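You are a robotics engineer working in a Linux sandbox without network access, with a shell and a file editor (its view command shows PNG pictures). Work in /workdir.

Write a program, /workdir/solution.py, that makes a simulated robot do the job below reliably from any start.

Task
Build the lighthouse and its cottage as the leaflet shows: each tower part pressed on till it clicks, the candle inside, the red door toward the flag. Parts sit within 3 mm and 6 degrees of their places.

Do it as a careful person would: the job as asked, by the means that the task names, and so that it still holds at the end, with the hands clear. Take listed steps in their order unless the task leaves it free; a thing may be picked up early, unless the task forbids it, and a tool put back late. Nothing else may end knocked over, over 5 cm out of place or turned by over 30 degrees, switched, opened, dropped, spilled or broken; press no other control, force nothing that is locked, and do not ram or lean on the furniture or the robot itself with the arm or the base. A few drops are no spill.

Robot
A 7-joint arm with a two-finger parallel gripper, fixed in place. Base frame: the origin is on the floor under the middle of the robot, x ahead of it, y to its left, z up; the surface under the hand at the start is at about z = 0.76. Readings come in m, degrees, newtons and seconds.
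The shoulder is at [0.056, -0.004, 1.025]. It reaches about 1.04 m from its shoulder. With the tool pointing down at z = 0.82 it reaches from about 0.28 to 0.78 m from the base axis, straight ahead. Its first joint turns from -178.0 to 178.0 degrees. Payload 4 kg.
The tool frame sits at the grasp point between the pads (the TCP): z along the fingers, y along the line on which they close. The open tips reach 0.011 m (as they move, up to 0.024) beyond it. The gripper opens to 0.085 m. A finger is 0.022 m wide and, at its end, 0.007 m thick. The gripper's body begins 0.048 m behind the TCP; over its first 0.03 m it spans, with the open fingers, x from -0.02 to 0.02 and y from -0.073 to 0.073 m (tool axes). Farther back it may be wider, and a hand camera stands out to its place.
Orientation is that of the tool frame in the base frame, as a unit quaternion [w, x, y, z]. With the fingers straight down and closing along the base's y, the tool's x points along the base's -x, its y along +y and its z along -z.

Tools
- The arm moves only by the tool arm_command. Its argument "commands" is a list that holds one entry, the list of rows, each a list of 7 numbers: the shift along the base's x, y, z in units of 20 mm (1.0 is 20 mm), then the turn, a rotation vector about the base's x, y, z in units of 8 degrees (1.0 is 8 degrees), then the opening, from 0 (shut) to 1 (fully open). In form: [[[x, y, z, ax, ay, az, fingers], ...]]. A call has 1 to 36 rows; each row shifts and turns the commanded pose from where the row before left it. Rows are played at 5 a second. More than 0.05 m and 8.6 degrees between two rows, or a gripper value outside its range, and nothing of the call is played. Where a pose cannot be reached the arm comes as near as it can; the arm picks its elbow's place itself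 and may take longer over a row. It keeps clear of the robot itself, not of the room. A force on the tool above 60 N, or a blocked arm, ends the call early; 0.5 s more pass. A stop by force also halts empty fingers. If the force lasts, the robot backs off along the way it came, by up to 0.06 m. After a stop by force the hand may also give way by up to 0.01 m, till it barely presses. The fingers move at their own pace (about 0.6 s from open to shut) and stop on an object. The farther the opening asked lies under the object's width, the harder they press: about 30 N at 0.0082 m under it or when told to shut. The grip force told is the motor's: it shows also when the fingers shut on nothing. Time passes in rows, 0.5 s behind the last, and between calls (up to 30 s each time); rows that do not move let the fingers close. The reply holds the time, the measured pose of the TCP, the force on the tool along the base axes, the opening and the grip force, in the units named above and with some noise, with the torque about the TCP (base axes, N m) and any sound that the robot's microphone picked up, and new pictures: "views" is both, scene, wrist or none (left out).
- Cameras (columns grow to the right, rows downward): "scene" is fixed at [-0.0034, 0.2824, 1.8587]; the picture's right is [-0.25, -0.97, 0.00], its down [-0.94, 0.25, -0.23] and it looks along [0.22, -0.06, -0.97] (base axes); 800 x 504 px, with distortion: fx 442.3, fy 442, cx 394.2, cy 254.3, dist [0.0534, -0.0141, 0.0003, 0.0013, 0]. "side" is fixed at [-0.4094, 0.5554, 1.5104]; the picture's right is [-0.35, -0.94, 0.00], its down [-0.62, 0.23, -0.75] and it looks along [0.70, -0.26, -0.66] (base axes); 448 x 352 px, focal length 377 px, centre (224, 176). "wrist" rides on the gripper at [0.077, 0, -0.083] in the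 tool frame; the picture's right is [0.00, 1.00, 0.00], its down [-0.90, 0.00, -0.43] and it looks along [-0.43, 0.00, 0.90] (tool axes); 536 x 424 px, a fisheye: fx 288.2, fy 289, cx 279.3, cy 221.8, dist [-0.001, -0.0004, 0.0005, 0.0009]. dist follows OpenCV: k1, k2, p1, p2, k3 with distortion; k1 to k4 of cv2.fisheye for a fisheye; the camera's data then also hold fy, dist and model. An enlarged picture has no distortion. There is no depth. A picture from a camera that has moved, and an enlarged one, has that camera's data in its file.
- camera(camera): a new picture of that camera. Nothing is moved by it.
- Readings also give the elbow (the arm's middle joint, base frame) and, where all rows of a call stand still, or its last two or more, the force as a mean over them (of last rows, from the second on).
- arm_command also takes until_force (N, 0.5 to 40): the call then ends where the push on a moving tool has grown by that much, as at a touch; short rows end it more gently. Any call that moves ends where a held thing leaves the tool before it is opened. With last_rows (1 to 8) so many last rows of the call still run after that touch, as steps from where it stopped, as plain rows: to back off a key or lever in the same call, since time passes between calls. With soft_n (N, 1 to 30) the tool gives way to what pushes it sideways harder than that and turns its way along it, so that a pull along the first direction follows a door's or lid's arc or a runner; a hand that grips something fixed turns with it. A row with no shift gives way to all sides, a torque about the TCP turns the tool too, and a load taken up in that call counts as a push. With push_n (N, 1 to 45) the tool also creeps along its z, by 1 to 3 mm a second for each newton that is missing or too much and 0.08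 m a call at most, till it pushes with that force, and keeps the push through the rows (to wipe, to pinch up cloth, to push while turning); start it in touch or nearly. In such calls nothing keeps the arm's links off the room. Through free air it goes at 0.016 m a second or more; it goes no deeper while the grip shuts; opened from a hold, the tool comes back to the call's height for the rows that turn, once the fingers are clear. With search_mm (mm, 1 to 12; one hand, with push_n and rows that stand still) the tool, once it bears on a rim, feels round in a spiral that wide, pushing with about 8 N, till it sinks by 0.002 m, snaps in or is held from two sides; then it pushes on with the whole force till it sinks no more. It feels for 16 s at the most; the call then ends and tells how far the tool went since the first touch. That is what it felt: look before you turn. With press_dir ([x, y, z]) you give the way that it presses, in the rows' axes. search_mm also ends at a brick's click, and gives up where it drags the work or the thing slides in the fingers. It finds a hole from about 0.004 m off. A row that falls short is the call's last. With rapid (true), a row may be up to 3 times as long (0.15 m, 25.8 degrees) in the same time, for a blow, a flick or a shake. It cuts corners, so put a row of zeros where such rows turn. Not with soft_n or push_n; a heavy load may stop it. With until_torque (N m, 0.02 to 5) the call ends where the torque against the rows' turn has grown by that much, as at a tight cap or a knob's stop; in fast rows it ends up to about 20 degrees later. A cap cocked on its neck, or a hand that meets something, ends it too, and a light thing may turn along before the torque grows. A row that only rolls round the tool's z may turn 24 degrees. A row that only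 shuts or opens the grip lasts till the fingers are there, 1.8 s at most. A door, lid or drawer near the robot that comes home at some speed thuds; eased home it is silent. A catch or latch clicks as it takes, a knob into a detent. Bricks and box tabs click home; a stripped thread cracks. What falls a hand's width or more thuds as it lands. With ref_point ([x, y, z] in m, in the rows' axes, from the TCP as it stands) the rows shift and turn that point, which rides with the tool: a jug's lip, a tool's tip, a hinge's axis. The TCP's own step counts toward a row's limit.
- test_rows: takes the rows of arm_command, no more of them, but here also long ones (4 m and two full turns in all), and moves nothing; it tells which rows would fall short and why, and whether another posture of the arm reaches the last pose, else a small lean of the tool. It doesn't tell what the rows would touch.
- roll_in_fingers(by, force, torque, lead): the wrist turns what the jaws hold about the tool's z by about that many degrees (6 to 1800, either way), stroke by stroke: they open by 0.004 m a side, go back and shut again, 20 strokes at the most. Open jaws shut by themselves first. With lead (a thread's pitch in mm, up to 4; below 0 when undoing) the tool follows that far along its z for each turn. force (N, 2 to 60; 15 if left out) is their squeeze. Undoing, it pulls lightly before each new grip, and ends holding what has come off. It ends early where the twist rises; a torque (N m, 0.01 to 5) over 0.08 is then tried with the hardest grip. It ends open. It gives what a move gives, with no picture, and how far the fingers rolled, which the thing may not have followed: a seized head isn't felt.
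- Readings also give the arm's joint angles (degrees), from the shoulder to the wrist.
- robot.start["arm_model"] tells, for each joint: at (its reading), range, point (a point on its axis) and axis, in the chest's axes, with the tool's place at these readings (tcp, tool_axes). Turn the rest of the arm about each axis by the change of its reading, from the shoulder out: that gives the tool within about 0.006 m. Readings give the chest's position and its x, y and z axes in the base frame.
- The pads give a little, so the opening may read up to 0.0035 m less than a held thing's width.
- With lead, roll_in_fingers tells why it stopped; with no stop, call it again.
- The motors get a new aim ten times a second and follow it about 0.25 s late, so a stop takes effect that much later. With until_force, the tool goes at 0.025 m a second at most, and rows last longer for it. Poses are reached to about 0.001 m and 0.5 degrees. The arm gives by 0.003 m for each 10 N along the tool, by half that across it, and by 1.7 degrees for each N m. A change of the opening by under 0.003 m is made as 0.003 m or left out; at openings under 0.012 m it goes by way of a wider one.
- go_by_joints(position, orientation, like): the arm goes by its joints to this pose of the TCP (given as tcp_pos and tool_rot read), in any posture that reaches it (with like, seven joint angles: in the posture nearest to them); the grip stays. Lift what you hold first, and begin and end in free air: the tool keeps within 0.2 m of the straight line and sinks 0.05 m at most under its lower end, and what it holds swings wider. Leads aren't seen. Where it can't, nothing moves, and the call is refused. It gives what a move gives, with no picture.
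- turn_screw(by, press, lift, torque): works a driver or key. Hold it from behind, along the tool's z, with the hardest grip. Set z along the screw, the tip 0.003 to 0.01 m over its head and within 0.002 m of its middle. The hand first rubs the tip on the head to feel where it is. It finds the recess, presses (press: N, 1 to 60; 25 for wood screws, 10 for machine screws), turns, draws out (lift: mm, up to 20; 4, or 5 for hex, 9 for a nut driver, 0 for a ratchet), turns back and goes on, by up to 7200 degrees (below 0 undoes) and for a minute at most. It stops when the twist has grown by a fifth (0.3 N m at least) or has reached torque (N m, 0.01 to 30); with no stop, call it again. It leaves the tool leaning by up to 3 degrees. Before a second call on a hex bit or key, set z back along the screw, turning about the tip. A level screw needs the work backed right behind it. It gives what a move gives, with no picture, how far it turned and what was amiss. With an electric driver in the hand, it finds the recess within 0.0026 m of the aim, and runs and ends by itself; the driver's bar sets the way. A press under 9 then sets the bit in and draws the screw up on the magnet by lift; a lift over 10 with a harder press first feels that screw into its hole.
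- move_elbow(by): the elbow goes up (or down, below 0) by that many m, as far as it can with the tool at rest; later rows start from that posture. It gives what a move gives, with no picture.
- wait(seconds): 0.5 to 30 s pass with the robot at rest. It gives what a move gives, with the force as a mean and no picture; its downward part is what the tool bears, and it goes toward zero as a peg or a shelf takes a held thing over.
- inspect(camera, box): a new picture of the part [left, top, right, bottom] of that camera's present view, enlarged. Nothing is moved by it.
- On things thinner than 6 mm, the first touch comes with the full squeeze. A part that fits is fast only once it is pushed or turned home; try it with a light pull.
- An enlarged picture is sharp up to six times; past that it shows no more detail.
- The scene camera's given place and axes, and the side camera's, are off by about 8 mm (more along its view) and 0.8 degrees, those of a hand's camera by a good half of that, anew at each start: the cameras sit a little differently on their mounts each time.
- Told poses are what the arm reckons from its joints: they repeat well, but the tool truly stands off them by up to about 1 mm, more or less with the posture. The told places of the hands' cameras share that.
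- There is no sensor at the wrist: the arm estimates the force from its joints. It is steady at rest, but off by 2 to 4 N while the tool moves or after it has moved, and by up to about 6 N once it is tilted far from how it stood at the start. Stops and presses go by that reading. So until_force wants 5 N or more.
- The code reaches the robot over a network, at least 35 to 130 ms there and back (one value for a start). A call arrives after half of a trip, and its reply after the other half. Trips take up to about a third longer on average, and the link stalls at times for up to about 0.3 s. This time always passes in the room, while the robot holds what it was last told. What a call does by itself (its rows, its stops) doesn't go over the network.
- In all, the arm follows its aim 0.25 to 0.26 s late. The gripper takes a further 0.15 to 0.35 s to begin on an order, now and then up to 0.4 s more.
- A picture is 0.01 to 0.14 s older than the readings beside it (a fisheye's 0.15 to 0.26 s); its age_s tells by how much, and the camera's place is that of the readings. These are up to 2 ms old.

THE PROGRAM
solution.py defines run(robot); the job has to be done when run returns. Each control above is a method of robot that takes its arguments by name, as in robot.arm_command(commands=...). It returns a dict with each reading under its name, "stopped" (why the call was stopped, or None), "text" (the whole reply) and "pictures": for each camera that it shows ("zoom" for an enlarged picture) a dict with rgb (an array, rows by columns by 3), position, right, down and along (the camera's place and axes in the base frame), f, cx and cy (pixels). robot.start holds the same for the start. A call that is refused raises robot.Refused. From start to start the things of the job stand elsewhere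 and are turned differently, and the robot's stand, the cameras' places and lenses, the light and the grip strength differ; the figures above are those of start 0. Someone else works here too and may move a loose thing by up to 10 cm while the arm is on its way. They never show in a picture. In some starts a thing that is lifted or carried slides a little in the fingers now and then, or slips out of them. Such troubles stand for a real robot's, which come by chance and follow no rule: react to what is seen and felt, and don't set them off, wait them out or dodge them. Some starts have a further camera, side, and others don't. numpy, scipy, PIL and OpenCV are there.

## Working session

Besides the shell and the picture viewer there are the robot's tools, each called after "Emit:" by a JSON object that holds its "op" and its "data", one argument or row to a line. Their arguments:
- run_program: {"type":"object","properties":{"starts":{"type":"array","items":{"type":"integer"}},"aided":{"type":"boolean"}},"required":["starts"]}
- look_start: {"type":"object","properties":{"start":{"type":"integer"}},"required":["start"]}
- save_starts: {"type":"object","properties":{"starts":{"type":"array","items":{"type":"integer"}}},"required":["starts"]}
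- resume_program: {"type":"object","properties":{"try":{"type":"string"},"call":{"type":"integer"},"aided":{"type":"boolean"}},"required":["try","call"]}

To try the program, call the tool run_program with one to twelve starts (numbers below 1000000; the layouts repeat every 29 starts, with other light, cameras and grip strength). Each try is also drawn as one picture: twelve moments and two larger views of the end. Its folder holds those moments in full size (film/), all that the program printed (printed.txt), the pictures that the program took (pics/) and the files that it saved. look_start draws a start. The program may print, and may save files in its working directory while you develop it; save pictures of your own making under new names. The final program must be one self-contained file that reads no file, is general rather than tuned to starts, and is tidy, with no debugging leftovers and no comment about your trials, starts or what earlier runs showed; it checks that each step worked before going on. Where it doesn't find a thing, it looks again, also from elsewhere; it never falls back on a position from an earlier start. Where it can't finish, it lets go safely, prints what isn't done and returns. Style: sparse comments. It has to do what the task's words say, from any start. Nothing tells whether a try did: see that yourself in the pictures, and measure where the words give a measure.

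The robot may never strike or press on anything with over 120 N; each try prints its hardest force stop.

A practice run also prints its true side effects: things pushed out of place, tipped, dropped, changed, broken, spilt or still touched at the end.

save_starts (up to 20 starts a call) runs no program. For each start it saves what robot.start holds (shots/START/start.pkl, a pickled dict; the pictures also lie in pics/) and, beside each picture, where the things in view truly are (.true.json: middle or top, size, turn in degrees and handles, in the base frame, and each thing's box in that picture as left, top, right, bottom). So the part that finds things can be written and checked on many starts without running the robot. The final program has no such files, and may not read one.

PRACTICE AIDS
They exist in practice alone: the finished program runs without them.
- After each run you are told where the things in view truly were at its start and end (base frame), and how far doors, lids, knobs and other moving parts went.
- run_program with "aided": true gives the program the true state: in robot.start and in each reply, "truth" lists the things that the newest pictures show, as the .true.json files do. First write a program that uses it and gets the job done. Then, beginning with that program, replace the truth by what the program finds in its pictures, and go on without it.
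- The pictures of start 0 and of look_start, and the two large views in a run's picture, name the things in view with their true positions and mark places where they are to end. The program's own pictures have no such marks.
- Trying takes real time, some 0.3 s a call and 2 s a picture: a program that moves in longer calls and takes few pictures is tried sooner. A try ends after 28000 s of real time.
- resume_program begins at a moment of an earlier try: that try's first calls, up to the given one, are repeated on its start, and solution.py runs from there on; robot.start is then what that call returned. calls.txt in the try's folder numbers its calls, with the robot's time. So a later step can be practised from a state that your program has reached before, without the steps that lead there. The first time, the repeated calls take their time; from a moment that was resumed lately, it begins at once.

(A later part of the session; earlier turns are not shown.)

```bash
cd /workdir && for d in runs/05[78]_start2154 runs/05[78]_start2002; do echo "== $d"; grep -h "BLOCK\|LITTER\|TROUBLE\|scan\|RESTAGED\|LOST\|Trace\|Stopped\|stop:" $d/printed.txt | cut -c1-200; done; echo; grep -l "near the robot" runs/*/printed.txt; echo; grep -h "near the robot" runs/*/printed.txt | cut -c1-160; cat src/e_arm.py
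```

```text
== runs/057_start2154
  38   80 BLOCK at [447.9 440.1 768.9]
  38   80 BLOCK given up
  51  100  LITTER 468 [504.1 327.7 783.4]
  68  124  scan [522.3 325.7 773.6] []
  68  124 TROUBLE in attempt : something lies where it was to be put
  86  154  LITTER 204 [592.2 317.6 783.8]
 103  178  scan [573.4 318.1 773.6] []
 103  178 TROUBLE in attempt : something lies where it was to be put
 123  209  LITTER 0 [451.9 321.2 783. ]
 133  222  RESTAGED flag
 139  232  LOST lantern
Stopped, enough.
== runs/058_start2154
  38   82  LOST lantern
  44   90  scan [456.8 423.3 768.9] ['lantern']
  56  124 BLOCK at [521.9 326.7 769.2]
  69  143  LITTER 396 [514.5 336.9 791.7]
  86  166  scan [533.7 333.6 788.1] ['lantern']
  86  166 TROUBLE in attempt : something lies where it was to be put
 104  211  LITTER 440 [496.3 312.4 783.9]
 121  236  scan [477.6 312.9 773.7] []
 121  236 TROUBLE in attempt : something lies where it was to be put
 139  266  LITTER 184 [589.  314.1 783.3]
 156  290  scan [573.5 317.7 773.7] []
 156  290 TROUBLE in attempt : something lies where it was to be put
 174  318  LITTER 0 [622.7 349.5 783.8]
 184  331  RESTAGED flag
Stopped, enough.
== runs/057_start2002
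  39   82 BLOCK at [717.6 298.3 769.4]
  39   82 BLOCK given up
  54  108  LITTER 0 [613.6 186.2 783.9]
  64  121  RESTAGED flag
Stopped, enough.
== runs/058_start2002
  51  103 BLOCK at [707.5 257.9 768.9]
  65  125  LITTER 0 [700.2 263.9 791.9]
  72  133  RESTAGED flag
  86  159 TROUBLE in attempt : the fingers met something
 100  180 TROUBLE in attempt : the fingers met something
 114  206 TROUBLE in attempt : the fingers met something
 127  227 TROUBLE in attempt : the fingers met something
 146  255 TROUBLE in attempt : the fingers met something
 160  282 TROUBLE in attempt : the fingers met something
 174  307 TROUBLE in attempt : the fingers met something
 190  343 TROUBLE in attempt : the fingers met something
 209  370  LITTER 0 [585.8 222.5 784.3]
 218  383  RESTAGED flag
Stopped, enough.

runs/053_start2086/printed.txt
runs/059_start2154/printed.txt

  91  158    stop: row 18: the arm was blocked (arm near the robot's body) heard: None F [1.2, 1.2, -0.9] gap 0.0129
  10   14    stop: row 12: the arm was blocked (arm near the robot's body) heard: None F [1.2, 0.4, 0.6] gap 0.085


# ---------------------------------------------------------------- the arm

SPAN = 0.732
JOINT_STIFFNESS = np.array([1150, 1150, 1150, 1150, 575, 575, 575])  # N m / rad


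class Trouble(Exception):
    """A step did not go as planned."""


class Kinematics:
    def __init__(self, start):
        model = start["arm_model"]
        chest = Pose(np.array(start["chest axes"]).T, start["chest position"])
        self.zero, self.limits = np.radians(model["at"]), np.radians(model["range"])
        self.points, self.axes = chest(model["point"]), unit(np.array(model["axis"]) @ chest.R.T)
        self.tool = told_pose(start)

    def forward(self, q):
        R, p = np.eye(3), np.zeros(3)
        points, axes = np.zeros((7, 3)), np.zeros((7, 3))
        for i in range(7):
            points[i], axes[i] = R @ self.points[i] + p, R @ self.axes[i]
            R = R @ spin(self.axes[i] * (q[i] - self.zero[i]))
            p = points[i] - R @ self.points[i]
        tool = Pose(R, p) @ self.tool
        return tool, np.vstack([np.cross(axes, tool.p - points).T, 0.2 * axes.T])

    def descend(self, pose, q):
        low, high = self.limits.T + np.radians([[5, 5, 5, 8, 5, 4, 8], [-5, -5, -5, -5, -5, -4, -8]])
        for i in range(40):
            tool, J = self.forward(q)
            error = np.r_[pose.p - tool.p, 0.2 * cv2.Rodrigues(pose.R @ tool.R.T)[0][:, 0]]
            if np.linalg.norm(error) < 0.7 * MM:
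                return q
            inverse = J.T @ np.linalg.inv(J @ J.T + 2e-4 * np.eye(6))
            upright = -0.3 * q * [0, 0, 1, 0, 0, 0, 0] * (i < 6)
            step = inverse @ error + upright - inverse @ (J @ upright)
            q = np.clip(q + step / max(1, np.abs(step).max() / 0.6), low, high)
        return None

    def wrist(self, tcp, direction):
        """Where the wrist is, seen from the shoulder."""
        return tcp - direction * np.linalg.norm(self.tool.p - self.points[5]) - self.points[1]

    def pulled_in(self, pose):
        wrist = self.wrist(pose.p, pose.R[:, 2])
        over = np.hypot(*wrist[:2]) - np.sqrt(max(SPAN ** 2 - wrist[2] ** 2, 0.01))
        return pose.shifted(-max(over, 0) * unit(level(wrist)))

    def solve(self, pose):
        """Joint angles (degrees) with the elbow up that reach a pose, or None."""
        wrist = self.wrist(pose.p, pose.R[:, 2])
        if not 0.25 < np.linalg.norm(wrist) < SPAN:
            return None
        found = []
        for roll, bend in ((0, 60), (0, -50), (90, 50), (-90, 50)):
            q = np.radians([heading(wrist), 45, 0, 75, roll, bend, 0])
            for last in (0, 120, -120):
                trial = np.r_[q[:6], np.radians(last)]
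                if self.forward(trial)[0].R[:, 0] @ pose.R[:, 0] > self.forward(q)[0].R[:, 0] @ pose.R[:, 0]:
                    q = trial
            q = self.descend(pose, q)
            if q is not None:
                found.append(np.degrees(q))
                if abs(found[-1][4]) < 60:
                    break
        return min(found, key=strain, default=None)


def strain(q):
    """How awkward a posture is: 0 is easy, 1 is near a joint's end."""
    over = [17 - q[1], abs(q[2]) - 30, 35 - q[3], q[3] - 125, abs(q[4]) - 70, abs(q[5]) - 100, abs(q[6]) - 110]
    return float(np.sum((np.maximum(over, 0) / [12, 60, 25, 15, 90, 15, 55]) ** 2))


def told_pose(reply):
    w, x, y, z = reply["tool_rot"]
    return Pose(Rotation.from_quat([x, y, z, w]).as_matrix(), reply["tcp_pos"])


class Arm:
    """Moves the tool. Poses are those that the hand camera implies; drift is their offset from the told ones."""

    def __init__(self, robot):
        self.robot, self.model, self.lens = robot, Kinematics(robot.start), robot.start["pictures"]["wrist"]
        self.frame = np.array(self.lens["rgb"].shape[1::-1])
        self.mount, self.cast, self.drift, self.snaps = Pose(), np.zeros(2), np.zeros(3), 0
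        self.note(robot.start)
        self.aim, self.opening = self.told, min(self.gap, OPEN)

    def note(self, reply):
        self.told, self.gap = told_pose(reply), reply["finger_gap"]
        self.force, self.joints = np.array(reply["contact_force"]), np.array(reply["joint angles"])
        self.stopped = reply["stopped"]
        heard = str(reply.get("heard"))
        self.snaps += heard.count("snap") + heard.count("click") - heard.count("pop")

    @property
    def pose(self):
        return self.told.shifted(-self.drift)

    def rows(self, poses, pace, turn_pace):
        rows, last = [], self.aim
        for pose in poses:
            pose = pose.shifted(self.drift)
            shift, twist = pose.p - last.p, np.degrees(rotvec(pose.R @ last.R.T))
            n = int(max(np.linalg.norm(shift) / pace, np.linalg.norm(twist) / turn_pace)) + 1
            rows += [[*map(float, shift / n / 0.02), *map(float, twist / n / 8), float(self.opening / OPEN)]] * n
            last = pose
        return rows

    def can_follow(self, poses):
        return "every row" in self.robot.test_rows(commands=[self.rows(poses, 1, 170)])["text"]

    def follow(self, poses, pace=0.02, pressing=False, **options):
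        """Goes through the poses on straight lines; tells whether nothing stopped it."""
        rows = self.rows(poses, pace, 7.5)
        rows.append([0] * 6 + rows[0][6:])
        for i in range(0, len(rows), 36):
            self.note(self.robot.arm_command(commands=[rows[i:i + 36]], **options))
            if self.stopped:
                self.aim = self.told
                return False
        self.aim = poses[-1].shifted(self.drift)
        distance, degrees = self.aim.apart(self.told)
        if not pressing and (distance > 2.5 * MM or degrees > 1.2) and np.linalg.norm(self.force) < 7:
            self.aim = self.told
        return True

    def settle(self, pose, within=0.35 * MM):
        """Works off what the joints leave of a move, asking a little less each time."""
        for count in range(7):
            error, twist = pose.p - self.pose.p, rotvec(pose.R @ self.pose.R.T)
            askew = np.linalg.norm(twist) > np.radians(0.5)
            if np.linalg.norm(error * [1, 1, 0.4]) < within + 0.05 * MM * count and not askew:
                break
            if not self.follow([Pose(spin(0.8 * askew * twist) @ self.aim.R, self.aim.p - self.drift + 0.8 * error)]):
                break

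    def creep(self, way, length):
        """Goes on in a direction till something is in the way, aiming so little ahead that the push stays light."""
        aim, start, gone = self.aim.shifted(-self.drift), self.pose.p, 0
        while True:
            before, ahead = gone, min(gone + 0.007, length)
            self.follow([aim.shifted(way * ahead)], 0.0012, True)
            gone = (self.pose.p - start) @ way
            if ahead == length or gone < before + 0.003:
                return

    def push(self, pose, force):
        """Pushes straight down at a pose, by aiming as far off as the arm gives under that force."""
        J = self.model.forward(np.radians(self.joints))[1]
        give = -force * J @ (J[2] / JOINT_STIFFNESS)
        give[:3] -= force * 0.15 * MM * (Z + pose.R[:, 2] * pose.R[2, 2])
        self.follow([Pose(spin(give[3:] / 0.2) @ pose.R, pose.p + give[:3])] * 3, 0.004, True)

    def ease_off(self):
        self.follow([self.pose], 0.008, True)

    def bear_down(self, snaps, most):
        """Pushes harder and harder till so many joints are fast; tells whether the fingers kept their footing."""
        start, gap, aside = self.pose, self.gap, np.zeros(3)
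        for force in range(20, most + 1, 5):
            self.push(Pose(start.R, level(start.p - aside) + Z * self.pose.p[2]), force)
            aside += 0.5 * (self.pose.p - start.p)
            steady = self.pose.p[2] > start.p[2] - 0.0045 and abs(self.gap - gap) < 0.004
            if self.snaps >= snaps or not steady:
                break
        self.ease_off()
        return steady

    def feel_for_hole(self):
        """Pushes lightly and pulls to each side in turn, ever farther; tells whether the tool sank."""
        start = self.pose
        for step in range(18):
            self.push(start.shifted(turn(Z, 100 * step) @ X * 0.8 * MM * np.sqrt(step)), 8)
            if self.pose.p[2] < start.p[2] - 0.0017:
                break
        self.ease_off()
        return self.pose.p[2] < start.p[2] - 0.0017

    def grip(self, opening):
        self.opening = float(np.clip(opening, 0, OPEN))
        self.note(self.robot.arm_command(commands=[[[0] * 6 + [self.opening / OPEN]] * 3]))

    def change_posture(self, pose):
        """Goes to a pose by the joints, in the plain posture, unless the robot refuses."""
        joints = self.model.solve(pose)
        x, y, z, w = Rotation.from_matrix(pose.R).as_quat().tolist()
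        with contextlib.suppress(self.robot.Refused):
            if joints is not None:
                self.note(self.robot.go_by_joints(position=pose.p.tolist(), orientation=[w, x, y, z],
                                                  like=joints.tolist()))
                self.aim = self.told

    def picture(self, corners):
        view = View(self.robot.inspect(camera="wrist", box=[int(c) for c in corners])["pictures"]["zoom"], self.cast)
        view.tool, view.gap = Pose(self.told.R, view.told.p - self.told.R @ CAMERA.p), self.gap
        view.correct(self.mount)
        self.drift = self.told.p - view.tool.p
        return view

    def look(self, point, half):
        """An enlarged picture from the hand camera that spans so far round a point."""
        v = (self.pose @ self.mount @ CAMERA).into(point)
        centre = unit(v[:2]) * np.radians(angle(v, Z)) * self.lens["f"] + [self.lens["cx"], self.lens["cy"]]
        reach = min(np.arctan(half / np.linalg.norm(v)) * self.lens["f"], 170)
        centre = np.clip(centre, 60, self.frame - 60)
        return self.picture(np.r_[np.maximum(centre - reach, 0), np.minimum(centre + reach, self.frame)])

    def look_wide(self):
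        return self.picture(np.tile(self.frame, 2) * [0.04, 0, 0.96, 0.71])
```

```bash
cd /workdir && sed -n 1,80p runs/059_start2002/printed.txt | cut -c1-200; cat dev/spy.py
```

```text
  18   24 gauge True [ 0.5 -0.3  0.4] 0.2 cast [ 1.5 -0.1] mount [0.1 0.1 0.1] [-1.7 -1.  -0.5]
  33   43 survey 70s boards 2 holder True missing []
  39   82  confirm gallery True d[ 0.4  0.1 -0.7] tilt 19.4/20 yaw -2/-133.0 0.46
  45   93  confirm lantern True d[-0.9  1.8 -0.2] tilt 0.5/0 yaw -0/13.0 0.55
  45   93 == flag
  51  104  confirm flag True d[-0.6  1.3 -0.6] tilt 90.0/90 yaw 72/72.0 0.50
  51  104 BLOCK at [710.4 295.9 768.7]
  51  104  to_board w13 pitch 90 tip [ 2. -4. 36.] | tilt 4 roll -25 op 31 c0.13 | tilt 29 roll -106 op 31 c0.10 | 2.36 0.6s
  51  104  move w13 pitch 90 tip [ 2. -4. 36.] | tilt 4 roll -25 op 31 c0.13 | tilt 29 roll -106 op 31 c0.10 | 2.36
  61  119  reach d[-1.   0.8 -1.3] tilt 88.0/90 yaw 71/72.0 tool err [ 0.7  0.1 -0.1] F [0.7 0.6 1.4] q [  4.  70.  -7.  33.   3.  74. -25.]
  62  121  took gap 12.8
  64  122   test_rows: would fall short: row 10 (row 10: joint 4 at its end (1 is at the shoulder); short by 0.01 m and 0.0 degrees; no clear posture reaches the last pose from here; it does with the 
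  65  122   test_rows: would fall short: row 18, 19, 20, 21, 22 (row 18: joint 7 at its end (1 is at the shoulder); short by 0.015 m and 16.0 degrees; no clear posture reaches the last pose from here;
  67  129  UNTWIST [ 7. 21.  0. 59. -0. 99. -1.]
  68  129   test_rows: would fall short: row 16 (row 16: joint 4 at its end (1 is at the shoulder); short by 0.009 m and 0.0 degrees; no clear posture reaches the last pose from here; it does with the
  69  129   test_rows: would fall short: row 17, 18, 19, 20, 21 (row 17: joint 7 at its end (1 is at the shoulder); short by 0.016 m and 9.0 degrees; no clear posture reaches the last pose from here; 
  69  129 TROUBLE in travel : the arm finds no way
  69  129 TROUBLE in attempt : the arm finds no way
  78  145    creep [ 0.5  0.1 -1.9] 0.4 F [0.2 1.4 1.1]
  81  149 == flag
  87  158  confirm flag True d[-0.4  1.4 -0.8] tilt 90.0/90 yaw 73/73.0 0.49
  87  158  to_board w13 pitch 90 tip [ 1. -3. 28.] | tilt 4 roll -25 op 31 c0.04 | tilt 10 roll -114 op 31 c0.03 | 3.17 0.2s
  87  158  move w13 pitch 90 tip [ 1. -3. 28.] | tilt 4 roll -25 op 31 c0.04 | tilt 10 roll -114 op 31 c0.03 | 3.17
  95  172  reach d[-0.5  1.4 -0.8] tilt 89.9/90 yaw 73/73.0 tool err [-0.3 -0.6 -0. ] F [ 0.4 -0.2  0.7] q [  7.  70.   4.  32.  -7.  76. -21.]
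  96  174  took gap 12.8
  98  175   test_rows: would fall short: row 10 (row 10: joint 4 at its end (1 is at the shoulder); short by 0.012 m and 0.0 degrees; no clear posture reaches the last pose from here; it does with the
  99  175   test_rows: would fall short: row 17, 18, 19, 20, 21, 22 (row 17: joint 7 at its end (1 is at the shoulder); short by 0.004 m and 4.0 degrees; no clear posture reaches the last pose from he
 101  182  UNTWIST [  7.  21.  -0.  59.   0. 100.  -1.]
 102  182   test_rows: would fall short: row 17 (row 17: joint 4 at its end (1 is at the shoulder); short by 0.009 m and 0.0 degrees; no clear posture reaches the last pose from here; it does with the
 103  182   test_rows: would fall short: row 16, 17, 18, 19, 20 (row 16: joint 7 at its end (1 is at the shoulder); short by 0.012 m and 6.0 degrees; no clear posture reaches the last pose from here; 
 103  182 TROUBLE in travel : the arm finds no way
 103  182 TROUBLE in attempt : the arm finds no way
 112  197    creep [ 0.4 -0.3  0.1] 0.3 F [0.1 0.2 4.9]
 115  201 == flag
 121  210  confirm flag True d[-0.2  1.2 -0.6] tilt 90.0/90 yaw 73/73.0 0.48
 121  210  to_board w13 pitch 105 tip [ 0. -3. 29.] | tilt 16 roll -24 op 31 c0.01 | tilt 15 roll -85 op 31 c0.16 | 3.13 0.1s
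 121  210  move w13 pitch 105 tip [ 0. -3. 29.] | tilt 16 roll -24 op 31 c0.01 | tilt 15 roll -85 op 31 c0.16 | 3.13
 129  223  reach d[-0.4  1.3 -0.5] tilt 90.0/90 yaw 73/73.0 tool err [-0.8 -0.1 -0.6] F [-1.3 -0.4  0. ] q [ 19.  62.  13.  54.   2.  56. -31.]
 130  225  took gap 12.8
 132  226   test_rows: would fall short: row 10 (row 10: joint 4 at its end (1 is at the shoulder); short by 0.043 m and 0.0 degrees; no clear posture reaches the last pose from here; it does with the
 133  226   test_rows: would fall short: row 17, 18, 19, 20, 21, 22, 23, 24 (row 17: joint 7 at its end (1 is at the shoulder); short by 0.005 m and 6.0 degrees; no clear posture reaches the last pose
 135  233  UNTWIST [  9.  21.   1.  59.  -0. 100.  -1.]
 136  233   test_rows: would fall short: row 16 (row 16: joint 4 at its end (1 is at the shoulder); short by 0.038 m and 0.0 degrees; no clear posture reaches the last pose from here; it does with the
 137  233   test_rows: would fall short: row 16, 17, 18, 19, 20, 21, 22 (row 16: joint 7 at its end (1 is at the shoulder); short by 0.01 m and 6.0 degrees; no clear posture reaches the last pose from
 137  233 TROUBLE in travel : the arm finds no way
 137  233 TROUBLE in attempt : the arm finds no way
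 146  248    creep [ 0.7 -1.1  0. ] 0.4 F [-1.   1.2  3.1]
 149  252 == flag
 155  260  confirm flag True d[-0.9  1.9 -0.6] tilt 90.0/90 yaw 74/74.0 0.49
 155  260  to_board w13 pitch 90 tip [ 1. -3. 28.] | tilt 4 roll 156 op 31 c0.80 | tilt 10 roll 36 op 31 c0.01 | 4.03 0.1s
 155  260  move w13 pitch 90 tip [ 1. -3. 28.] | tilt 4 roll 156 op 31 c0.80 | tilt 10 roll 36 op 31 c0.01 | 4.03
 161  276  reach d[-0.9  1.7 -0.5] tilt 90.0/90 yaw 74/74.0 tool err [ 0.4  0.  -0.3] F [ 1.2  0.1 -0.4] q [ -1.  74. -34.  29.  29.  79. 149.]
 162  278  took gap 12.4
 166  284  LITTER 712 [713.7 306.4 783.4]
 166  284 TROUBLE in attempt : something is in the way
 175  301    creep [ 1.6 -0.7  0. ] 0.7 F [0.5 1.2 4.5]
 178  305 == flag
 184  314  scan [722.2 289.1 769.4] ['lantern']
 190  337  LOST lantern
 190  337  confirm lantern False NO POSE 
 196  345  LOST candle
 196  345  scan [684.8 419.8 769.4] ['candle', 'lantern']
 202  370  LOST lantern
 202  370  confirm lantern False NO POSE 
 208  398  LOST lantern
 208  398  confirm lantern False NO POSE 
 214  425  confirm lantern True d[-205.9  322.5   -9. ] tilt 92.8/0 yaw -45/13.0 0.31
 220  435  confirm flag True d[-0.6  1.7 -1.3] tilt 89.9/90 yaw 75/74.0 0.51
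 220  435  to_board w13 pitch 105 tip [ 1. -2. 37.] | tilt 16 roll -22 op 31 c0.02 | tilt 18 roll -97 op 31 c0.21 | 4.12 0.2s
 220  435  move w13 pitch 105 tip [ 1. -2. 37.] | tilt 16 roll -22 op 31 c0.02 | tilt 18 roll -97 op 31 c0.21 | 4.12
 227  448  reach d[-0.8  1.9 -1.2] tilt 89.9/90 yaw 75/74.0 tool err [-0.3  0.7 -0. ] F [-0.6  0.1  0.5] q [ 15.  63.   4.  51.  11.  57. -33.]
 228  450  took gap 12.4
 232  457  LITTER 4 [259.3 560.5 784.4]
 233  457  grasp change [-0.6 -0.2  2.4] [ 0.9 -1.4 -0.2] 0.56 d[-0.5  1.4 -1.7] tilt 91.5/93 yaw 61/61.0
 240  468    creep [ 1.4  2.2 -1.4] 0.1 F [-1.4  0.3  3.3]
 243  472  RESTAGED flag
 243  472 == flag
 249  483  confirm flag True d[-0.4  0.8 -0.2] tilt 90.0/90 yaw 60/59.0 0.55
 249  483  to_seat w13 pitch 60 tip [ 0. -1. 36.] | tilt 30 roll -94 op 31 c0.15 | tilt 60 roll -35 op 31 c0.01 | 4.06 0.8s
 249  483  move w13 pitch 60 tip [ 0. -1. 36.] | tilt 30 roll -94 op 31 c0.15 | tilt 60 roll -35 op 31 c0.01 | 4.06


import pickle, time, traceback, sys
np.set_printoptions(precision=1, suppress=True, linewidth=200)
_NAMES={'cottage':'white cottage','flag':'yellow flag pole','roof':'blue cottage roof','gallery':'blue gallery','candle':'battery candle','lantern':'clear lantern','dome':'red dome'}
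_S=dict(home=Pose(),n=0,T={},clock=0,log=[],b=None,seen=set())
def _say(*a): print('%4d %4.0f'%(_S['n'],_S['clock']),*a,flush=True)
class _Robot:
    def __init__(s,r): s.r=r
    def __getattr__(s,k):
        f=getattr(s.r,k)
        if k in('start','Refused'): return f
        def g(**kw):
            _S['n']+=1
            try: r=f(**kw)
            except s.r.Refused as e: _say('REFUSED',k,e); raise
            _S['clock']=r.get('clock',_S['clock'])
            if k=='inspect':
                _S['seen']=set()
                if r.get('heard'): _say('HEARD in inspect',r['heard'])
                for t in r.get('truth',[]) or []: _S['T'][t['name']]=t; _S['seen'].add(t['name'])
                a=_S['b'].arm
                _S['log'].append(dict(n=_S['n'],told=(a.told.R,a.told.p),gap=a.gap,kw=kw,pic={k:v for k,v in r['pictures']['zoom'].items() if k!='rgb'},truth=r.get('truth'),who=[f.name for f in traceback.extract_stack()[-9:-1]]))
            elif k=='test_rows':
                if 'every row' not in r['text']: _say('  test_rows:',r['text'][:300].replace('\n',' '))
            elif (r.get('stopped') and 'as was asked' not in r['stopped']) or r.get('heard'):
                _say('  ','stop:',str(r.get('stopped')).replace('stopped in ','').replace('the force on the tool changed by as much as was asked','asked')[:60].split(';')[0],'heard:',r.get('heard'),'F',r['contact_force'],'gap',r['finger_gap'])
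            return r
        return g
def _err(part,pose):
    t=_S['T'].get(_NAMES.get(part.name,part.name))
    if not t or not pose: return 'no truth' if pose else 'NO POSE'
    c=pose(part.shape.middle); off=_S.get('off',np.zeros(3))
    return 'd%s tilt %.1f/%s yaw %.0f/%s%s'%((c-off-t['centre'])*1e3,angle(pose.R[:,2],Z),t['tilt'],heading(pose.R[:,0]),t['yaw'],'' if t['name'] in _S['seen'] else ' (old)')
def _wrap(cls,name,after=None,before=None):
    f=getattr(cls,name)
    def g(self,*a,**k):
        if before: before(self,*a)
        t=time.process_time()
        try: r=f(self,*a,**k)
        except Trouble as e:
            if name in('attempt','survey','travel'): _say('TROUBLE in',name,':',e)
            raise
        if after: after(self,r,time.process_time()-t,*a)
        return r
    setattr(cls,name,g)
def _desc(m):
    if not m: return 'NONE'
    f=lambda s:'tilt %.0f roll %.0f op %.0f c%.2f'%(angle(s.tool.R[:,2],-Z),roll_of(s.tool),s.opening*1e3,s.cost)
    return 'w%.0f pitch %.0f tip %s | %s | %s | %.2f'%(m.width*1e3,angle(m.grasp.R[:,2],-Z),(m.grasp(Z*tip_reach(m.width))*1e3).round(),f(m.take),f(m.leave),m.cost)
def _isl(w):
    t=_S['T'].get('rocky island')
    return t and '%s %.1f'%((w.island.p-_S.get('off',0)-[*t['centre'][:2],.79])*1e3,wrap(heading(w.island.R[:,0])-t['yaw']))
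def _gauged(s,r,t,*a):
    _say('gauge',r,_isl(s.world),'cast',s.arm.cast*100,'mount',np.degrees(rotvec(s.arm.mount.R)),(s.arm.mount(CAMERA.p)-CAMERA.p)*1e3)
    t=_S['T'].get('rocky island'); _S['mount']=(s.arm.mount.R,s.arm.mount.p); _S['cast']=s.arm.cast
    if t: _S['off']=s.world.island.p-[*t['centre'][:2],.79]
_wrap(Scout,'gauge',_gauged)
_wrap(Scout,'survey',lambda s,r,t:_say('survey %.0fs boards %d holder %s missing'%(t,len(s.world.boards),bool(s.world.holder)),[p.name for p in s.world.parts if not p.pose]))
_wrap(Scout,'confirm',lambda s,r,t,p:_say(' confirm',p.name,r,_err(p,p.pose),'%.2f'%appraise(p.shape,p.pose,p.views,s.world.things(p)) +(' seat %s'%(np.array(s.world.misfit(p))*[1e3,1e3,1,1]) if s.world.at_seat(p) else '') if r else ''))
_wrap(Scout,'refit_island',lambda s,r,t,v,o:len(v)>1 and _say('  refit',r,_isl(s.world)))
_wrap(Scout,'scan',lambda s,r,t,c:_say(' scan',c*1e3,[p.name for p in s.world.parts if not p.pose]))
_wrap(Part,'lose',lambda s,r,t:traceback.extract_stack()[-3].name=='take' or _say(' LOST',s.name))
_wrap(Scout,'check_island',lambda s,r,t,v,held=():_say(' island',r,_isl(s.world),'%.2f'%appraise(s.world.assembly(),s.world.island,[v],held,False)))
_wrap(Planner,'to_seat',lambda s,r,t,*a:_say(' to_seat',_desc(r),'%.1fs'%t))
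_wrap(Planner,'to_board',lambda s,r,t,*a:_say(' to_board',_desc(r),'%.1fs'%t))
_wrap(Builder,'attempt',None,lambda s,p,d:_say('==',p.name))
_wrap(Builder,'turn_flag',lambda s,r,t,p:_say(' turned flag'))
_wrap(Builder,'set_down',None,lambda s,t,st:_S.update(home=t@s.grasp))
_wrap(Builder,'restage',lambda s,r,t,p,m:_say(' RESTAGED',p.name))
_wrap(Mover,'travel')
_wrap(Builder,'back_off',None,lambda s,st:traceback.extract_stack()[-3].name=='reach_for' and _say('  MET at',(s.arm.pose.p-st.tool.p)*1e3,'F',s.arm.force))
_wrap(Builder,'reach_for',lambda s,r,t,p,m:_say(' reach',_err(p,p.pose),'tool err',(s.arm.pose.p-(p.pose@m.grasp).p)*1e3,'F',s.arm.force,'q',s.arm.joints.round()))
_wrap(Builder,'take',lambda s,r,t,p,m:_say(' took gap %.1f'%(s.arm.gap*1e3)))
def _cg(s,r,t,v):
    d=_S['g0'].inv()@s.grasp; s_=s.part.shape
    _say(' grasp change',(d.inv()(_S['g0'].into(s_.middle))-_S['g0'].into(s_.middle))*1e3,np.degrees(rotvec(d.R.T)),'%.2f'%appraise(s_,s.held_pose(),[v]),_err(s.part,s.held_pose()))
_wrap(Builder,'check_grasp',_cg,lambda s,v:_S.update(g0=s.grasp))
_wrap(Builder,'line_up',lambda s,r,t,seat:_say(' lined up',(s.arm.pose.p-r.p)*1e3,'%.1f'%s.arm.pose.apart(r)[1],'F',s.arm.force))
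_wrap(Builder,'slide_on',lambda s,r,t,h:_say(' slid',r,(s.arm.pose.p-h.p)*1e3,'F',s.arm.force),lambda s,h:_S.update(home=h))
_wrap(Builder,'press',lambda s,r,t,p:_say(' press',p.clicked,s.arm.snaps))
_wrap(Mover,'untwist',lambda s,r,t:_say(' UNTWIST',s.joints.round()))
_wrap(Arm,'creep',lambda s,r,t,w,l:traceback.extract_stack()[-3].name!='reach_for' and _say('   creep',(s.pose.p-_S['home'].p)*1e3,'%.1f'%s.pose.apart(_S['home'])[1],'F',s.force))
def _pr(s,r,t,p):
    if r: _S['home']=r.tool; _say(' pressing tilt %.0f roll %.0f c%.2f'%(angle(r.tool.R[:,2],-Z),roll_of(r.tool),r.cost))
_wrap(Planner,'pressing',_pr)
_wrap(Planner,'flanking',_pr,lambda s,p:_say(' MEND',p.name))
_wrap(Arm,'push',lambda s,r,t,p,f:f>10 and _say('   push',f,_S['p0'],'->',(s.pose.p-_S['home'].p)*1e3,'%.1f'%s.pose.apart(_S['home'])[1],'F',s.force,'gap %.1f'%(s.gap*1e3)),lambda s,p,f:_S.update(p0=(s.pose.p-_S['home'].p)*1e3))
_wrap(Arm,'feel_for_hole',lambda s,r,t:_say('   FEEL',r,_S['n']-_S['n0'],_S['f0'],(s.pose.p-_S['home'].p)*1e3,'F',s.force),lambda s:_S.update(n0=_S['n'],f0=(s.pose.p-_S['home'].p)*1e3))
_wrap(Arm,'ease_off',lambda s,r,t:np.linalg.norm(s.force)>4 and _say('   eased',(s.pose.p-_S['home'].p)*1e3,'F',s.force))
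_sas=sightings_at_seat
def sightings_at_seat(part,guess,views,world):
    r=_sas(part,guess,views,world)
    if len(views)==1:
        sc,p=max(r,key=lambda f:f[0]); _say('   in hand %.2f guess yaw %.0f'%(sc,heading(guess.R[:,0])),_err(part,p),'rel %.0f'%wrap(heading(p.R[:,0])-heading(views[0].tool.R[:,0])),'F',_S['b'].arm.force)
    return r
_wrap(Builder,'take',None,lambda s,p,m:p.name=='flag' and _say(' move',_desc(m)))
_init=Builder.__init__
def _binit(s,r): _S['b']=s; _init(s,r)
Builder.__init__=_binit
_run=run
def run(robot):
    for t in robot.start.get('truth',[]) or []: _S['T'][t['name']]=t
    try: _run(_Robot(robot))
    except Exception: print(traceback.format_exc())
    _say('END cpu %.0f'%time.process_time(),[p.name for p in _S['b'].world.parts if not p.placed])
    T=_S['T']; i=T.get('rocky island')
    if i:
        I=Pose(turn(Z,i['yaw']),[*i['centre'][:2],.79]); out=[]
        for p in _S['b'].world.parts:
            t=T.get(_NAMES.get(p.name,p.name)); d=(I.into(t['centre'])-p.seat(p.shape.middle))*1e3; y=wrap(t['yaw']-i['yaw'],p.period) if p.period else 0
            out.append('%s %.0f/%.0f/%d/%.0f'%(''.join(w[0] for w in p.name.split()) if ' ' in p.name else p.name[:3],np.hypot(*d[:2]),d[2],t['tilt'],y))
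        _say('FINAL',' '.join(out))
    pickle.dump(dict(log=_S['log'],mount=_S.get('mount'),cast=_S.get('cast')),open('log.pkl','wb'))
    print('\n'*3000)
_lit=litter
def litter(view,points,world,held):
    r=_lit(view,points,world,held); _say(' LITTER',r,points.mean(0)*1e3); return r
```

```bash
cd /workdir && cat src/i_plan.py src/g_find.py
```

```text
# ---------------------------------------------------------------- choosing grasps

def lack(room, wanted):
    return np.clip(1 - room / wanted, 0, 2) ** 2


@functools.lru_cache(maxsize=None)
def pad_places(width, bottom, top, pitch):
    """Where the TCP may be, in the plane of a band's axis, for the pads to cover it; with a cost, best first."""
    R, tip = DOWN @ turn(Y, pitch), tip_reach(width * MM) / MM
    axis = np.outer(np.linspace(bottom, top, 24), Z)
    step = np.clip((top - bottom) / 8, 1.5, 4)
    across = np.arange(-int(18 / step), int(18 / step) + 1) * step
    places = axis.mean(0) - box(across, [0], tip - np.arange(-10, min(width, 26), 0.9)) @ R.T
    x, _, z = ((axis - places[:, None]) @ R).transpose(2, 0, 1)
    held = np.clip(np.min([11 - np.abs(x), tip - z, z - tip + 36], 0) / 4, 0, 1)
    length = held.mean(1) * (top - bottom)
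    off_middle, depth = ((held * a).sum(1) / (held.sum(1) + 1e-9) for a in (x, tip - z))
    cost = 6 / np.clip(length, 0.1, 20) + (off_middle / 9) ** 2 + (depth / 40) ** 2
    order = [i for i in np.argsort(cost) if length[i] > 3.5]
    return places[order] * MM, cost[order]


def pads_clear(part, R, places, width):
    """For each TCP place, whether the pads would shut on nothing wider than the band."""
    skin, tip = part.shape.skin @ R, tip_reach(width * MM)
    x, _, z = (skin[np.abs(skin[:, 1]) > (width / 2 + 1.2) * MM] - (places @ R)[:, None]).transpose(2, 0, 1)
    return ~((np.abs(x) < 0.0125) & (z < tip + 0.002) & (z > tip - 0.04)).any(1)


def graze(width):
    """How far the finger tips may be aimed into the ground: a thin thing is taken with them brushing it."""
    return Z * 1.8 * MM * (width < 20)


class Grips:
    """All the ways to set the hand round a part, in the part's frame, up to an angle with its axis.

    At an angle of 0 only those are kept from which the camera sees the part's front.
    """

    def __init__(self, part, steepest):
        self.kinds = [(band, pitch, direction) for band in part.bands for direction in band[3]
                      for pitch in range(-165, 181, 15)
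                      if abs(pitch) <= steepest and (steepest or abs(wrap(direction)) <= 40)]
        self.turns = np.array([turn(Z, direction) @ DOWN @ turn(Y, pitch) for _, pitch, direction in self.kinds])
        heights = np.array([(band[1] + band[2]) / 2 * MM for band, _, _ in self.kinds])
        self.places = np.outer(heights, Z) - 0.018 * self.turns[:, :, 2]
        self.costs = np.abs(heights - part.shape.middle[2]) / 0.1 + [
            0.2 * part.bands.index(band) + (band[0] < 10) + part.stands * 0.6 * min(abs(pitch) / 15, 1.5)
            for band, pitch, _ in self.kinds]


grips_of = functools.lru_cache(maxsize=None)(Grips)


class Stance:
    """The hand round a part: its pose, the opening it comes and goes with and how far back it is clear."""

    def __init__(self, tool, opening, back, cost):
        self.tool, self.opening, self.back, self.cost = tool, opening, back, cost


class Move:
    """A way to take a part and set it down at target; grasp is the tool's pose in the part's frame."""

    def __init__(self, grasp, width, take, leave, target, cost):
        self.grasp, self.width, self.take, self.leave, self.target, self.cost = grasp, width, take, leave, target, cost


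class Planner:
    def __init__(self, world, model):
        self.world, self.model = world, model

    def unease(self, grips, pose, chosen=slice(None)):
        """A cheap measure of how awkward each grip is for the arm."""
        at = pose(grips.places[chosen])
        x, y, z = np.moveaxis(pose.R @ grips.turns[chosen], -1, 0)
        out = unit(at * [1, 1, 0])
        side = x + x[:, 2:] / (1.001 - z[:, 2:]) * (z - Z)
        roll = np.degrees(np.arccos(np.clip((unit(side) * out).sum(1), -1, 1)))
        tilt = np.degrees(np.arccos(np.clip(-z[:, 2], -1, 1)))
        stretch = np.linalg.norm(self.model.wrist(at, z), axis=1) - SPAN
        return ((tilt / 50) ** 2 + 99 * (tilt > 68) + (y[:, 2] / 0.4) ** 2 + np.minimum((z * out).sum(1), 0) ** 2
                + roll / 600 + (np.maximum(roll - 80, 0) / 60) ** 2
                + 0.5 * np.maximum(1 + stretch / 0.03, 0) ** 2 + 99 * (stretch > 0.005))

    def tip_costs(self, part, pose, R, places, width):
        """For each TCP place, how tight it is for the finger tips."""
        across = np.outer([-1, 1], np.array([0.5, 5, 10]) + width / 2).ravel()
        tips = box([-11, 0, 11], across, [0]) * MM + Z * tip_reach(width * MM)
        points = pose(places[:, None] + tips @ R.T).reshape(-1, 3)
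        room = self.world.room(points + graze(width), self.world.bodies(part), 0.004).reshape(len(places), -1).min(1)
        clear = self.world.clear_of_clutter(points).reshape(len(places), -1).min(1)
        return 0.6 * lack(room, 3 * MM) + 99 * (room < 0) + 4 * lack(clear, 0.012)

    def stance(self, part, pose, grasp, width, rise=0.0):
        """How the hand fits round a part at a pose, or None."""
        world, tool = self.world, pose @ grasp
        skin = grasp.into(part.shape.skin)
        back = max(tip_reach(width * MM) - skin[np.abs(skin[:, 0]) < 0.02, 2].min() + 0.012, 0.035)
        stack = [other.shape for other in world.parts if other.placed and other.at == part.at]
        beneath = [BOARD, SHORE] + (stack if rise else [])
        low_bodies = [body for body in world.bodies(part) if body[0] in beneath]
        tall_bodies = [body for body in world.bodies(part) if body[0] not in beneath]
        best = None
        for play, price in ((18, 0), (11, 0.15), (6, 0.6)):
            gap = int(min(width + play, OPEN / MM))
            (opened, berth), (shut, shut_berth) = hand_cloud(gap), hand_cloud(int(width))
            sweep = np.vstack([opened - Z * back * share for share in (0, 0.33, 0.67, 1)])
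            if world.room(grasp(sweep), [(part.shape, Pose())], 0.002, False).min() < 1.5 * MM:
                continue
            points, berth = tool(np.vstack([sweep, shut])), np.r_[np.tile(berth, 4), shut_berth]
            low = (world.room(points + graze(width), low_bodies, 0.014) - berth).min()
            beside = (world.room(points, tall_bodies, 0.014, False) - berth).min()
            if low < -0.3 * MM or beside < 1.5 * MM:
                continue
            crowding = (0.3 * lack(low, 2 * MM) + 2 * lack(beside, 7 * MM)
                        + 4 * lack(world.clear_of_clutter(points).min(), 0.012))
            if best is None or price + crowding < best.cost:
                best = Stance(tool, gap * MM, back, price + crowding)
            if crowding < 0.15:
                break
        for shift in (0 * Z, -back * tool.R[:, 2], Z * (rise + 0.02)) if best else ():
            joints = self.model.solve(tool.shifted(shift))
            if joints is None:
                return None
            best.cost += strain(joints) / 3
        return best

    def move(self, part, targets, steepest, limit, rise=0.0):
        """The best Move from the part's pose to one of (pose, cost), or None."""
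        grips, pose = grips_of(part, steepest), part.pose
        here = grips.costs + self.unease(grips, pose)
        for tool in part.failed:
            here += 1.2 * (((pose.R @ grips.turns) * tool.R).sum((1, 2)) > 2.9)
        chosen = np.flatnonzero(here < limit)
        if not targets or not len(chosen):
            return None
        totals = here[chosen, None] + np.array([cost + self.unease(grips, at, chosen) for at, cost in targets]).T
        best = None
        for n in np.argsort(totals.min(1)):
            (band, pitch, direction), R, total = grips.kinds[chosen[n]], grips.turns[chosen[n]], totals[n]
            places, costs = pad_places(*band[:3], pitch)
            if total.min() + costs[0] > limit:
                continue
            places = places @ turn(Z, direction).T
            tight, takes = self.tip_costs(part, pose, R, places, band[0]), {}
            usable = tight < 99
            usable[usable] = pads_clear(part, R, places[usable], band[0])
            places, costs, tight = places[usable], costs[usable], tight[usable]
            for k in np.argsort(total)[:6] if len(places) else ():
                if total[k] + costs[0] + 0.05 > limit:
                    break
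                target = targets[k][0]
                tighter = np.maximum(tight, self.tip_costs(part, target, R, places, band[0]))
                i = np.argmin(costs + tighter)
                grasp, cost = Pose(R, places[i]), total[k] + costs[i] + 99 * (tighter[i] >= 99)
                if cost + 0.05 > limit:
                    continue
                if i not in takes:
                    takes[i] = self.stance(part, pose, grasp, band[0])
                if not takes[i] or cost + takes[i].cost + 0.05 > limit:
                    break
                leave = self.stance(part, target, grasp, band[0], rise)
                if leave and cost + takes[i].cost + leave.cost < limit:
                    limit = cost + takes[i].cost + leave.cost
                    best = Move(grasp, band[0] * MM, takes[i], leave, target, limit)
        return best

    def seats(self, part):
        """The flag may go in at any turn, to be set right afterwards."""
        return [(self.world.island @ part.seat @ Pose(turn(Z, yaw)), 0 if part.stands or not yaw else 0.6)
                for yaw in range(0, 360, part.stands and part.period or 15)]

    def to_seat(self, part, limit):
        return self.move(part, self.seats(part), part.steepest, limit, part.entry + HOVER)

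    def pressing(self, part):
        """How the finger tips can bear on the top of a seated part, or None."""
        world, gap = self.world, part.press_gap
        skin, stances = part.shape.skin, []
        top, flat = part.pose(Z * skin[:, 2].max()), skin[skin[:, 2] > skin[:, 2].max() - MM, 0].max() > 0.005
        others = [(other.shape, other.pose) for other in world.parts if other.pose and not world.in_tower(other)]
        for tilt, roll in itertools.product((0, 8, 16, 24, 32), range(-90, 91, 30)):
            R = hand_turn(-Z, roll, top) @ turn(Y, tilt)
            tool = Pose(R, top - R @ [-0.011 * bool(tilt and flat), 0, tip_reach(gap * MM)])
            joints, room = self.model.solve(tool.shifted(Z * 0.03)), world.room(tool(hand_cloud(gap)[0]), others).min()
            if joints is not None and room > 0.003:
                cost = tilt / 16 + abs(roll) / 300 + strain(joints) + 2 * lack(room, 0.015)
                stances.append(Stance(tool, gap * MM, 0.03, cost))
        return min(stances, key=lambda stance: stance.cost, default=None)

    def flanking(self, part):
        """How the hand can take a part of the tower from the side, or None."""
        width, bottom, top, directions = part.bands[0]
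        turns = [turn(Z, direction) @ DOWN @ turn(Y, pitch) for direction in directions for pitch in (62, 72)]
        grasps = [Pose(R, Z * (bottom + top) / 2 * MM - R[:, 2] * (tip_reach(width * MM) - 0.012)) for R in turns]
        stances = filter(None, [self.stance(part, part.pose, grasp, width, 0.01) for grasp in grasps])
        return min(stances, key=lambda stance: stance.cost + abs(roll_of(stance.tool)) / 150, default=None)

    def free_spots(self, part):
        """Up to three roomy places on the boards."""
        world = self.world
        places = np.reshape([board(grid(0 * Z, 0.091, 0.015)) for board in world.boards], (-1, 3))
        room = world.room(places + Z * 0.015, [b for b in world.bodies(part) if b[0] is not BOARD], 0.08, False)
        cost = -room + 0.3 * np.maximum(np.abs(np.linalg.norm(places[:, :2], axis=1) - 0.6) - 0.08, 0)
        cost += 0.04 * np.linalg.norm(places - part.pose.p, axis=1)
        cost += sum(0.1 * (np.linalg.norm(places - place, axis=1) < 0.05) for place in world.littered)
        spots = []
        for place in places[np.argsort(cost)]:
            if len(spots) < 3 and all(np.linalg.norm(place - spot) > 0.06 for spot in spots):
                spots.append(place)
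        return spots

    def resting(self, part, rests, onward, steepest):
        """Poses clear of other things on a board, each with the cost of going on from it to one of onward."""
        others = [body for body in self.world.bodies(part) if body[0] is not BOARD]
        shape, grips, targets = part.shape, grips_of(part, steepest), []
        then = grips.costs + np.min([cost + self.unease(grips, at) for at, cost in onward], 0)
        for (rank, spot), rest, yaw in itertools.product(enumerate(self.free_spots(part)), rests, range(0, 360, 30)):
            pose = standing(shape, turn(Z, yaw) @ rest).shifted(spot)
            if self.world.room(pose(shape.skin[some(len(shape.skin), 150)]), others, 0.02, False).min() > 0.012:
                targets.append((pose, 0.2 * rank + (then + self.unease(grips, pose)).min()))
        return [(pose, 2 * (cost - min(cost for _, cost in targets))) for pose, cost in targets]

    def to_board(self, part, limit):
        """The best Move to a place and turn on a board from which the part is easier to take, or None.
        An overturned part may be left leaning, to tip on to its foot, or else on its side."""
        ready = self.resting(part, part.usual, self.seats(part), part.steepest)
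        move = self.move(part, ready, 180, limit)
        if not move and not part.stands:
            return self.move(part, self.resting(part, part.rests, self.seats(part), part.steepest), 180, limit)
        for lean in (40, 90) if ready and part.stands and angle(part.pose.R[:, 2], Z) > 60 else ():
            leans = [turn(X, lean) @ turn(Z, yaw) for yaw in range(0, 360, 30 if part.round else 90)]
            move = move or self.move(part, self.resting(part, leans, ready, 180), 180, limit)
        return move


# ---------------------------------------------------------------- finding things

SURE, LIKELY = 0.36, 0.22


def spot_grass(view, height):
    """The middles of the large patches of grass within the arm's reach, the largest first."""
    places = grid(Z * height, 0.9, 0.01)
    side = int(np.sqrt(len(places)))
    green, spots = view.tint("grass", places), []
    share = cv2.blur(green.reshape(side, side), (11, 11)).ravel()
    while share.max() > 0.35 and len(spots) < 3:
        near = np.linalg.norm(places - places[share.argmax()], axis=1) < 0.15
        spots.append(np.average(places[near], 0, green[near]))
        share[near] = 0
    return spots


def sight_island(shape, view, near, spread, yaws, others=()):
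    """The island's pose as one view shows it, and the score."""
    places = grid(near + Z * shape.skin[:, 2].min(), spread, 3 * MM)
    poses = [fit(shape, pose, [view], (3, 2, 1.5, 1.5, 1, 1, 0.6), stiffness_of(0.5, 5, 5, 10), others)
             for _, pose in search(shape, [turn(Z, yaw) for yaw in yaws], places, [view], 3 * MM, 1)[:3]]
    pose = max(poses, key=lambda pose: edge_score(shape, pose, [view], others, 0.5))
    pose = fit(shape, pose, [view], (0.6, 0.4, 0.3, 0.2, 0.2), stiffness_of(2, 5, 5, 10), others)
    return pose, appraise(shape, pose, [view], others, False)


def calibrate(sightings, table):
    """How the camera sits on the hand, and the island's pose, from (view, island in the camera's frame)."""
    first = sightings[0][0].pose @ sightings[0][1]
    centre = ISLAND.middle

    def unpack(x):
        mount = Pose().turned(spin(x[:3]), CAMERA.p).shifted(x[3:6])
        return mount, Pose(turn(Z, x[6]), x[7:])

    def misfit(x):
        mount, island = unpack(x)
        terms = [x[:3] / np.radians(0.6), x[3:6] / (5 * MM), [(x[9] - table - GRASS) / (2 * MM)]]
        for view, seen in sightings:
            view.correct(mount)
            pose = view.pose @ seen
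            terms += [(pose(centre) - island(centre)) / (0.5 * MM),
                      np.degrees(rotvec(pose.R @ island.R.T)) / [0.5, 0.5, 0.15]]
        return np.concatenate(terms)

    guess = np.r_[np.zeros(6), heading(first.R[:, 0]), first.p]
    x = least_squares(misfit, guess, loss="soft_l1", f_scale=2, x_scale="jac").x
    return unpack(x)


def spot_boards(views, near, table):
    """The rough poses of the wooden boards that lie on the cloth round a point."""
    places = grid(level(near) + Z * table, 0.6, 0.01)
    places = places[np.max([view.tint("wood", places) for view in views], 0) > 0.3]
    boards = []
    for score, pose in search(BOARD_ON_CLOTH, [turn(Z, yaw) for yaw in range(0, 180, 6)], places, views, 0.01, 0.25):
        if all(np.linalg.norm(pose.p - other.p) > 0.22 for _, other in boards):
            boards.append((score, pose))
    return boards[:2]


def appraise(shape, pose, views, others=(), by_colour=True):
    """From 0 to 1: how well the views bear out that the shape is there."""
    blur = 0.7 / min(view.scale(pose.p) for view in views) / MM
    score = edge_score(shape, pose, views, others, blur)
    return score * (0.3 + 0.7 * colour_score(shape, pose, views, others)) if by_colour else score


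def sight_flat(shape, views, near, spread, yaws, reach):
    """The pose of a thing that lies flat with its foot at the height of a point, and the score."""
    found = search(shape, [turn(Z, yaw) for yaw in yaws], grid(near, spread, reach), views, reach, 1)
    poses = [fit(shape, pose, views, reach / MM * np.array([1, 0.7, 0.5, 0.3, 0.2]), FLAT) for _, pose in found[:5]]
    return max(((edge_score(shape, pose, views), pose) for pose in poses), key=lambda f: f[0])


def credit(part, pose, views, world):
    """The appraisal of a loose part, lowered where it would hang in the air or lie in an unusual way."""
    others = world.things(part)
    hover = abs(world.room(pose(part.shape.skin), world.ground() + others).min())
    usual = not part.stands or angle(pose.R[:, 2], Z) < 35
    doubt = 0.0035 + 0.013 * np.linalg.norm(pose.p - views[0].pose.p)
    borne = 0.5 + 0.5 * np.exp(-(hover / doubt) ** 4)
    return appraise(part.shape, pose, views, others) * borne * (1 if usual else 0.9)


def sightings_of(part, views, centre, half, world, thorough=True):
    """The likely poses of a part round a point, as (score, pose), best first."""
    shape, others = part.shape, world.things(part)
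    places = grid(centre, half, 3 * MM)
    places[:, 2] = world.floor(places)
    shown = np.array([view.holds(view.project(places)) for view in views])
    likely = shown.any(0) & world.open_table(places)
    if half > 0.05:
        likely &= world.room(places + Z * 0.008, [body for body in world.bodies(part) if body[0] is not SHORE]) > 0
        for point in part.not_at:
            likely &= np.linalg.norm((places - point)[:, :2], axis=1) > 0.02
    if part.colour:
        rises = np.outer([0.003, 0.01, 0.018] if thorough else [0.01 if part.stands else 0.003], Z)
        around = places[:, None] + np.vstack([Z * 0, circle(6) * 3.5 * MM]) + rises[:, None, None]
        suits = np.array([view.tint(part.colour, around).mean(2) > 0.35 for view in views])
        likely &= (suits | ~shown[:, None]).all(0).any(0)
    starts = []
    for _, pose in search(shape, part.turns(thorough), places[likely], views, 3 * MM):
        if len(starts) < 10 and all(np.linalg.norm(pose(shape.middle) - other(shape.middle)) > 0.012
                                    or np.abs(part.look(pose.R) - part.look(other.R)).max() > 0.3 for other in starts):
            starts.append(pose)
    last = max(0.3, 0.6 / views[0].scale(centre) / MM)
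    poses = [fit(shape, pose, views, np.geomspace(3, last, 9), others=others) for pose in starts]
    return sorted(((credit(part, pose, views, world), pose) for pose in poses), key=lambda f: -f[0])


def sightings_at_seat(part, guess, views, world):
    """The likely poses of a part that is on its seat, or caught askew on it, as (score, pose)."""
    shape, others, seat = part.shape, world.things(part), world.island @ part.seat
    turns = [seat.R @ turn(Z, yaw) for yaw in range(0, 1 if part.round else part.period, 6)]
    leaning = [turn(axis, 15) @ seat.R for axis in circle(8)]
    starts = [guess] + [pose for turns in (turns, leaning)
                        for _, pose in search(shape, turns, grid(seat.p, 0.01, 3 * MM), views, 3 * MM, 1)[:3]]
    poses = [fit(shape, pose, views, np.geomspace(2, 0.3, 7), others=others) for pose in starts]
    return [(appraise(shape, pose, views, others), pose) for pose in poses]


def take_stock(parts, scenes, world):
    """Gives a pose to those of the parts that show in any (views, centre, half)."""
    for clear, thorough in itertools.product((False, True), repeat=2):
        offers = [(score, part, pose) for part in parts if not part.pose and part.shape.clear == clear
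                  for scene in scenes for score, pose in sightings_of(part, *scene, world, thorough)]
        for score, part, pose in sorted(offers, key=lambda offer: -offer[0]):
            inside = world.room(pose(part.shape.skin), world.things(part), table=False) < -2 * MM
            middle = pose(part.shape.middle)
            alone = all(np.linalg.norm(middle - at(shape.middle)) > 0.014 for shape, at in world.things(part))
            if not part.pose and score > (LIKELY if thorough else SURE) and inside.mean() < 0.03 and alone:
                part.pose, part.doubtful = pose, score < SURE


def still_there(part, views, world):
    """Refits a part where the views show it; tells False if they show that it is gone."""
    others = world.things(part)
    views = [view for view in views if in_sight(part.shape, part.pose, view, others) > 0.7]
    if not views:
        return True
    pose = fit(part.shape, part.pose, views, (1.5, 1, 0.7, 0.5), stiffness_of(2, 3, 3, 1.5), others)
    if appraise(part.shape, pose, views, others) < 0.2:
        return False
    if not part.placed:
        part.pose = pose
    return True


def litter(view, points, world, held):
    """The area (mm2) on the boards under these points where the view shows neither bare wood nor a known thing."""
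    places = grid(level(points.mean(0)) + Z * (world.table + BOARD_TOP), 0.1, 2 * MM)
    side = int(np.sqrt(len(places)))
    plain = np.any([BOARD.distance(board.into(places) - Z * MM) < 0 for board in world.boards], 0)
    plain &= ~view.covered(places, [(solid, pose) for shape, pose in world.bodies() + held if shape is not BOARD
                                    for solid in shape.solids])
    plain = cv2.erode(plain.reshape(side, side).astype(np.uint8), np.ones((9, 9))).ravel() > 0
    under = KDTree(points[:, :2]).query(places[:, :2])[0] < 0.012
    return 4 * int((view.strokes.max(0)[view.pixels(places)] > 30)[plain & under].sum())


def face_marks(part, pose, views, others=()):
    """Turns a pose about its axis till the part's dark patches lie where the views show them.
    Also tells how clearly that turn beats the others."""
    yaws = np.arange(0, part.period, 1.5 if part.round else 180)
    marks = np.vstack([part.marks @ turn(Z, yaw).T for yaw in yaws])
    wall = marks * [1, 1, 0] + Z * 0.026
    votes = np.zeros(len(marks))
    for view in views:
        eye, green = pose.into(view.pose.p), view.rgb[..., 1].astype(float)
        facing = (unit(eye - marks) * unit(marks * ([1, 1, 0] if part.round else [0, 1, 0]))).sum(1)
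        seen = (facing > 0.2) & ~view.covered(pose(marks), others)
        dark = 1 - green[view.pixels(pose(marks))] / (green[view.pixels(pose(wall))] + 1)
        votes += seen * facing * (np.clip(dark, 0, 0.6) - 0.3)
    votes = votes.reshape(len(yaws), -1).sum(1)
    best = yaws[votes.argmax()]
    weights = np.maximum(votes - (votes.max() + np.median(votes)) / 2, 0) + 1e-9 * (yaws == best)
    offsets = wrap(yaws - best, part.period)
    yaw = best + np.average(offsets, weights=weights * (np.abs(offsets) < 20))
    return pose @ Pose(turn(Z, yaw)), float(votes.max() - votes.min())
```

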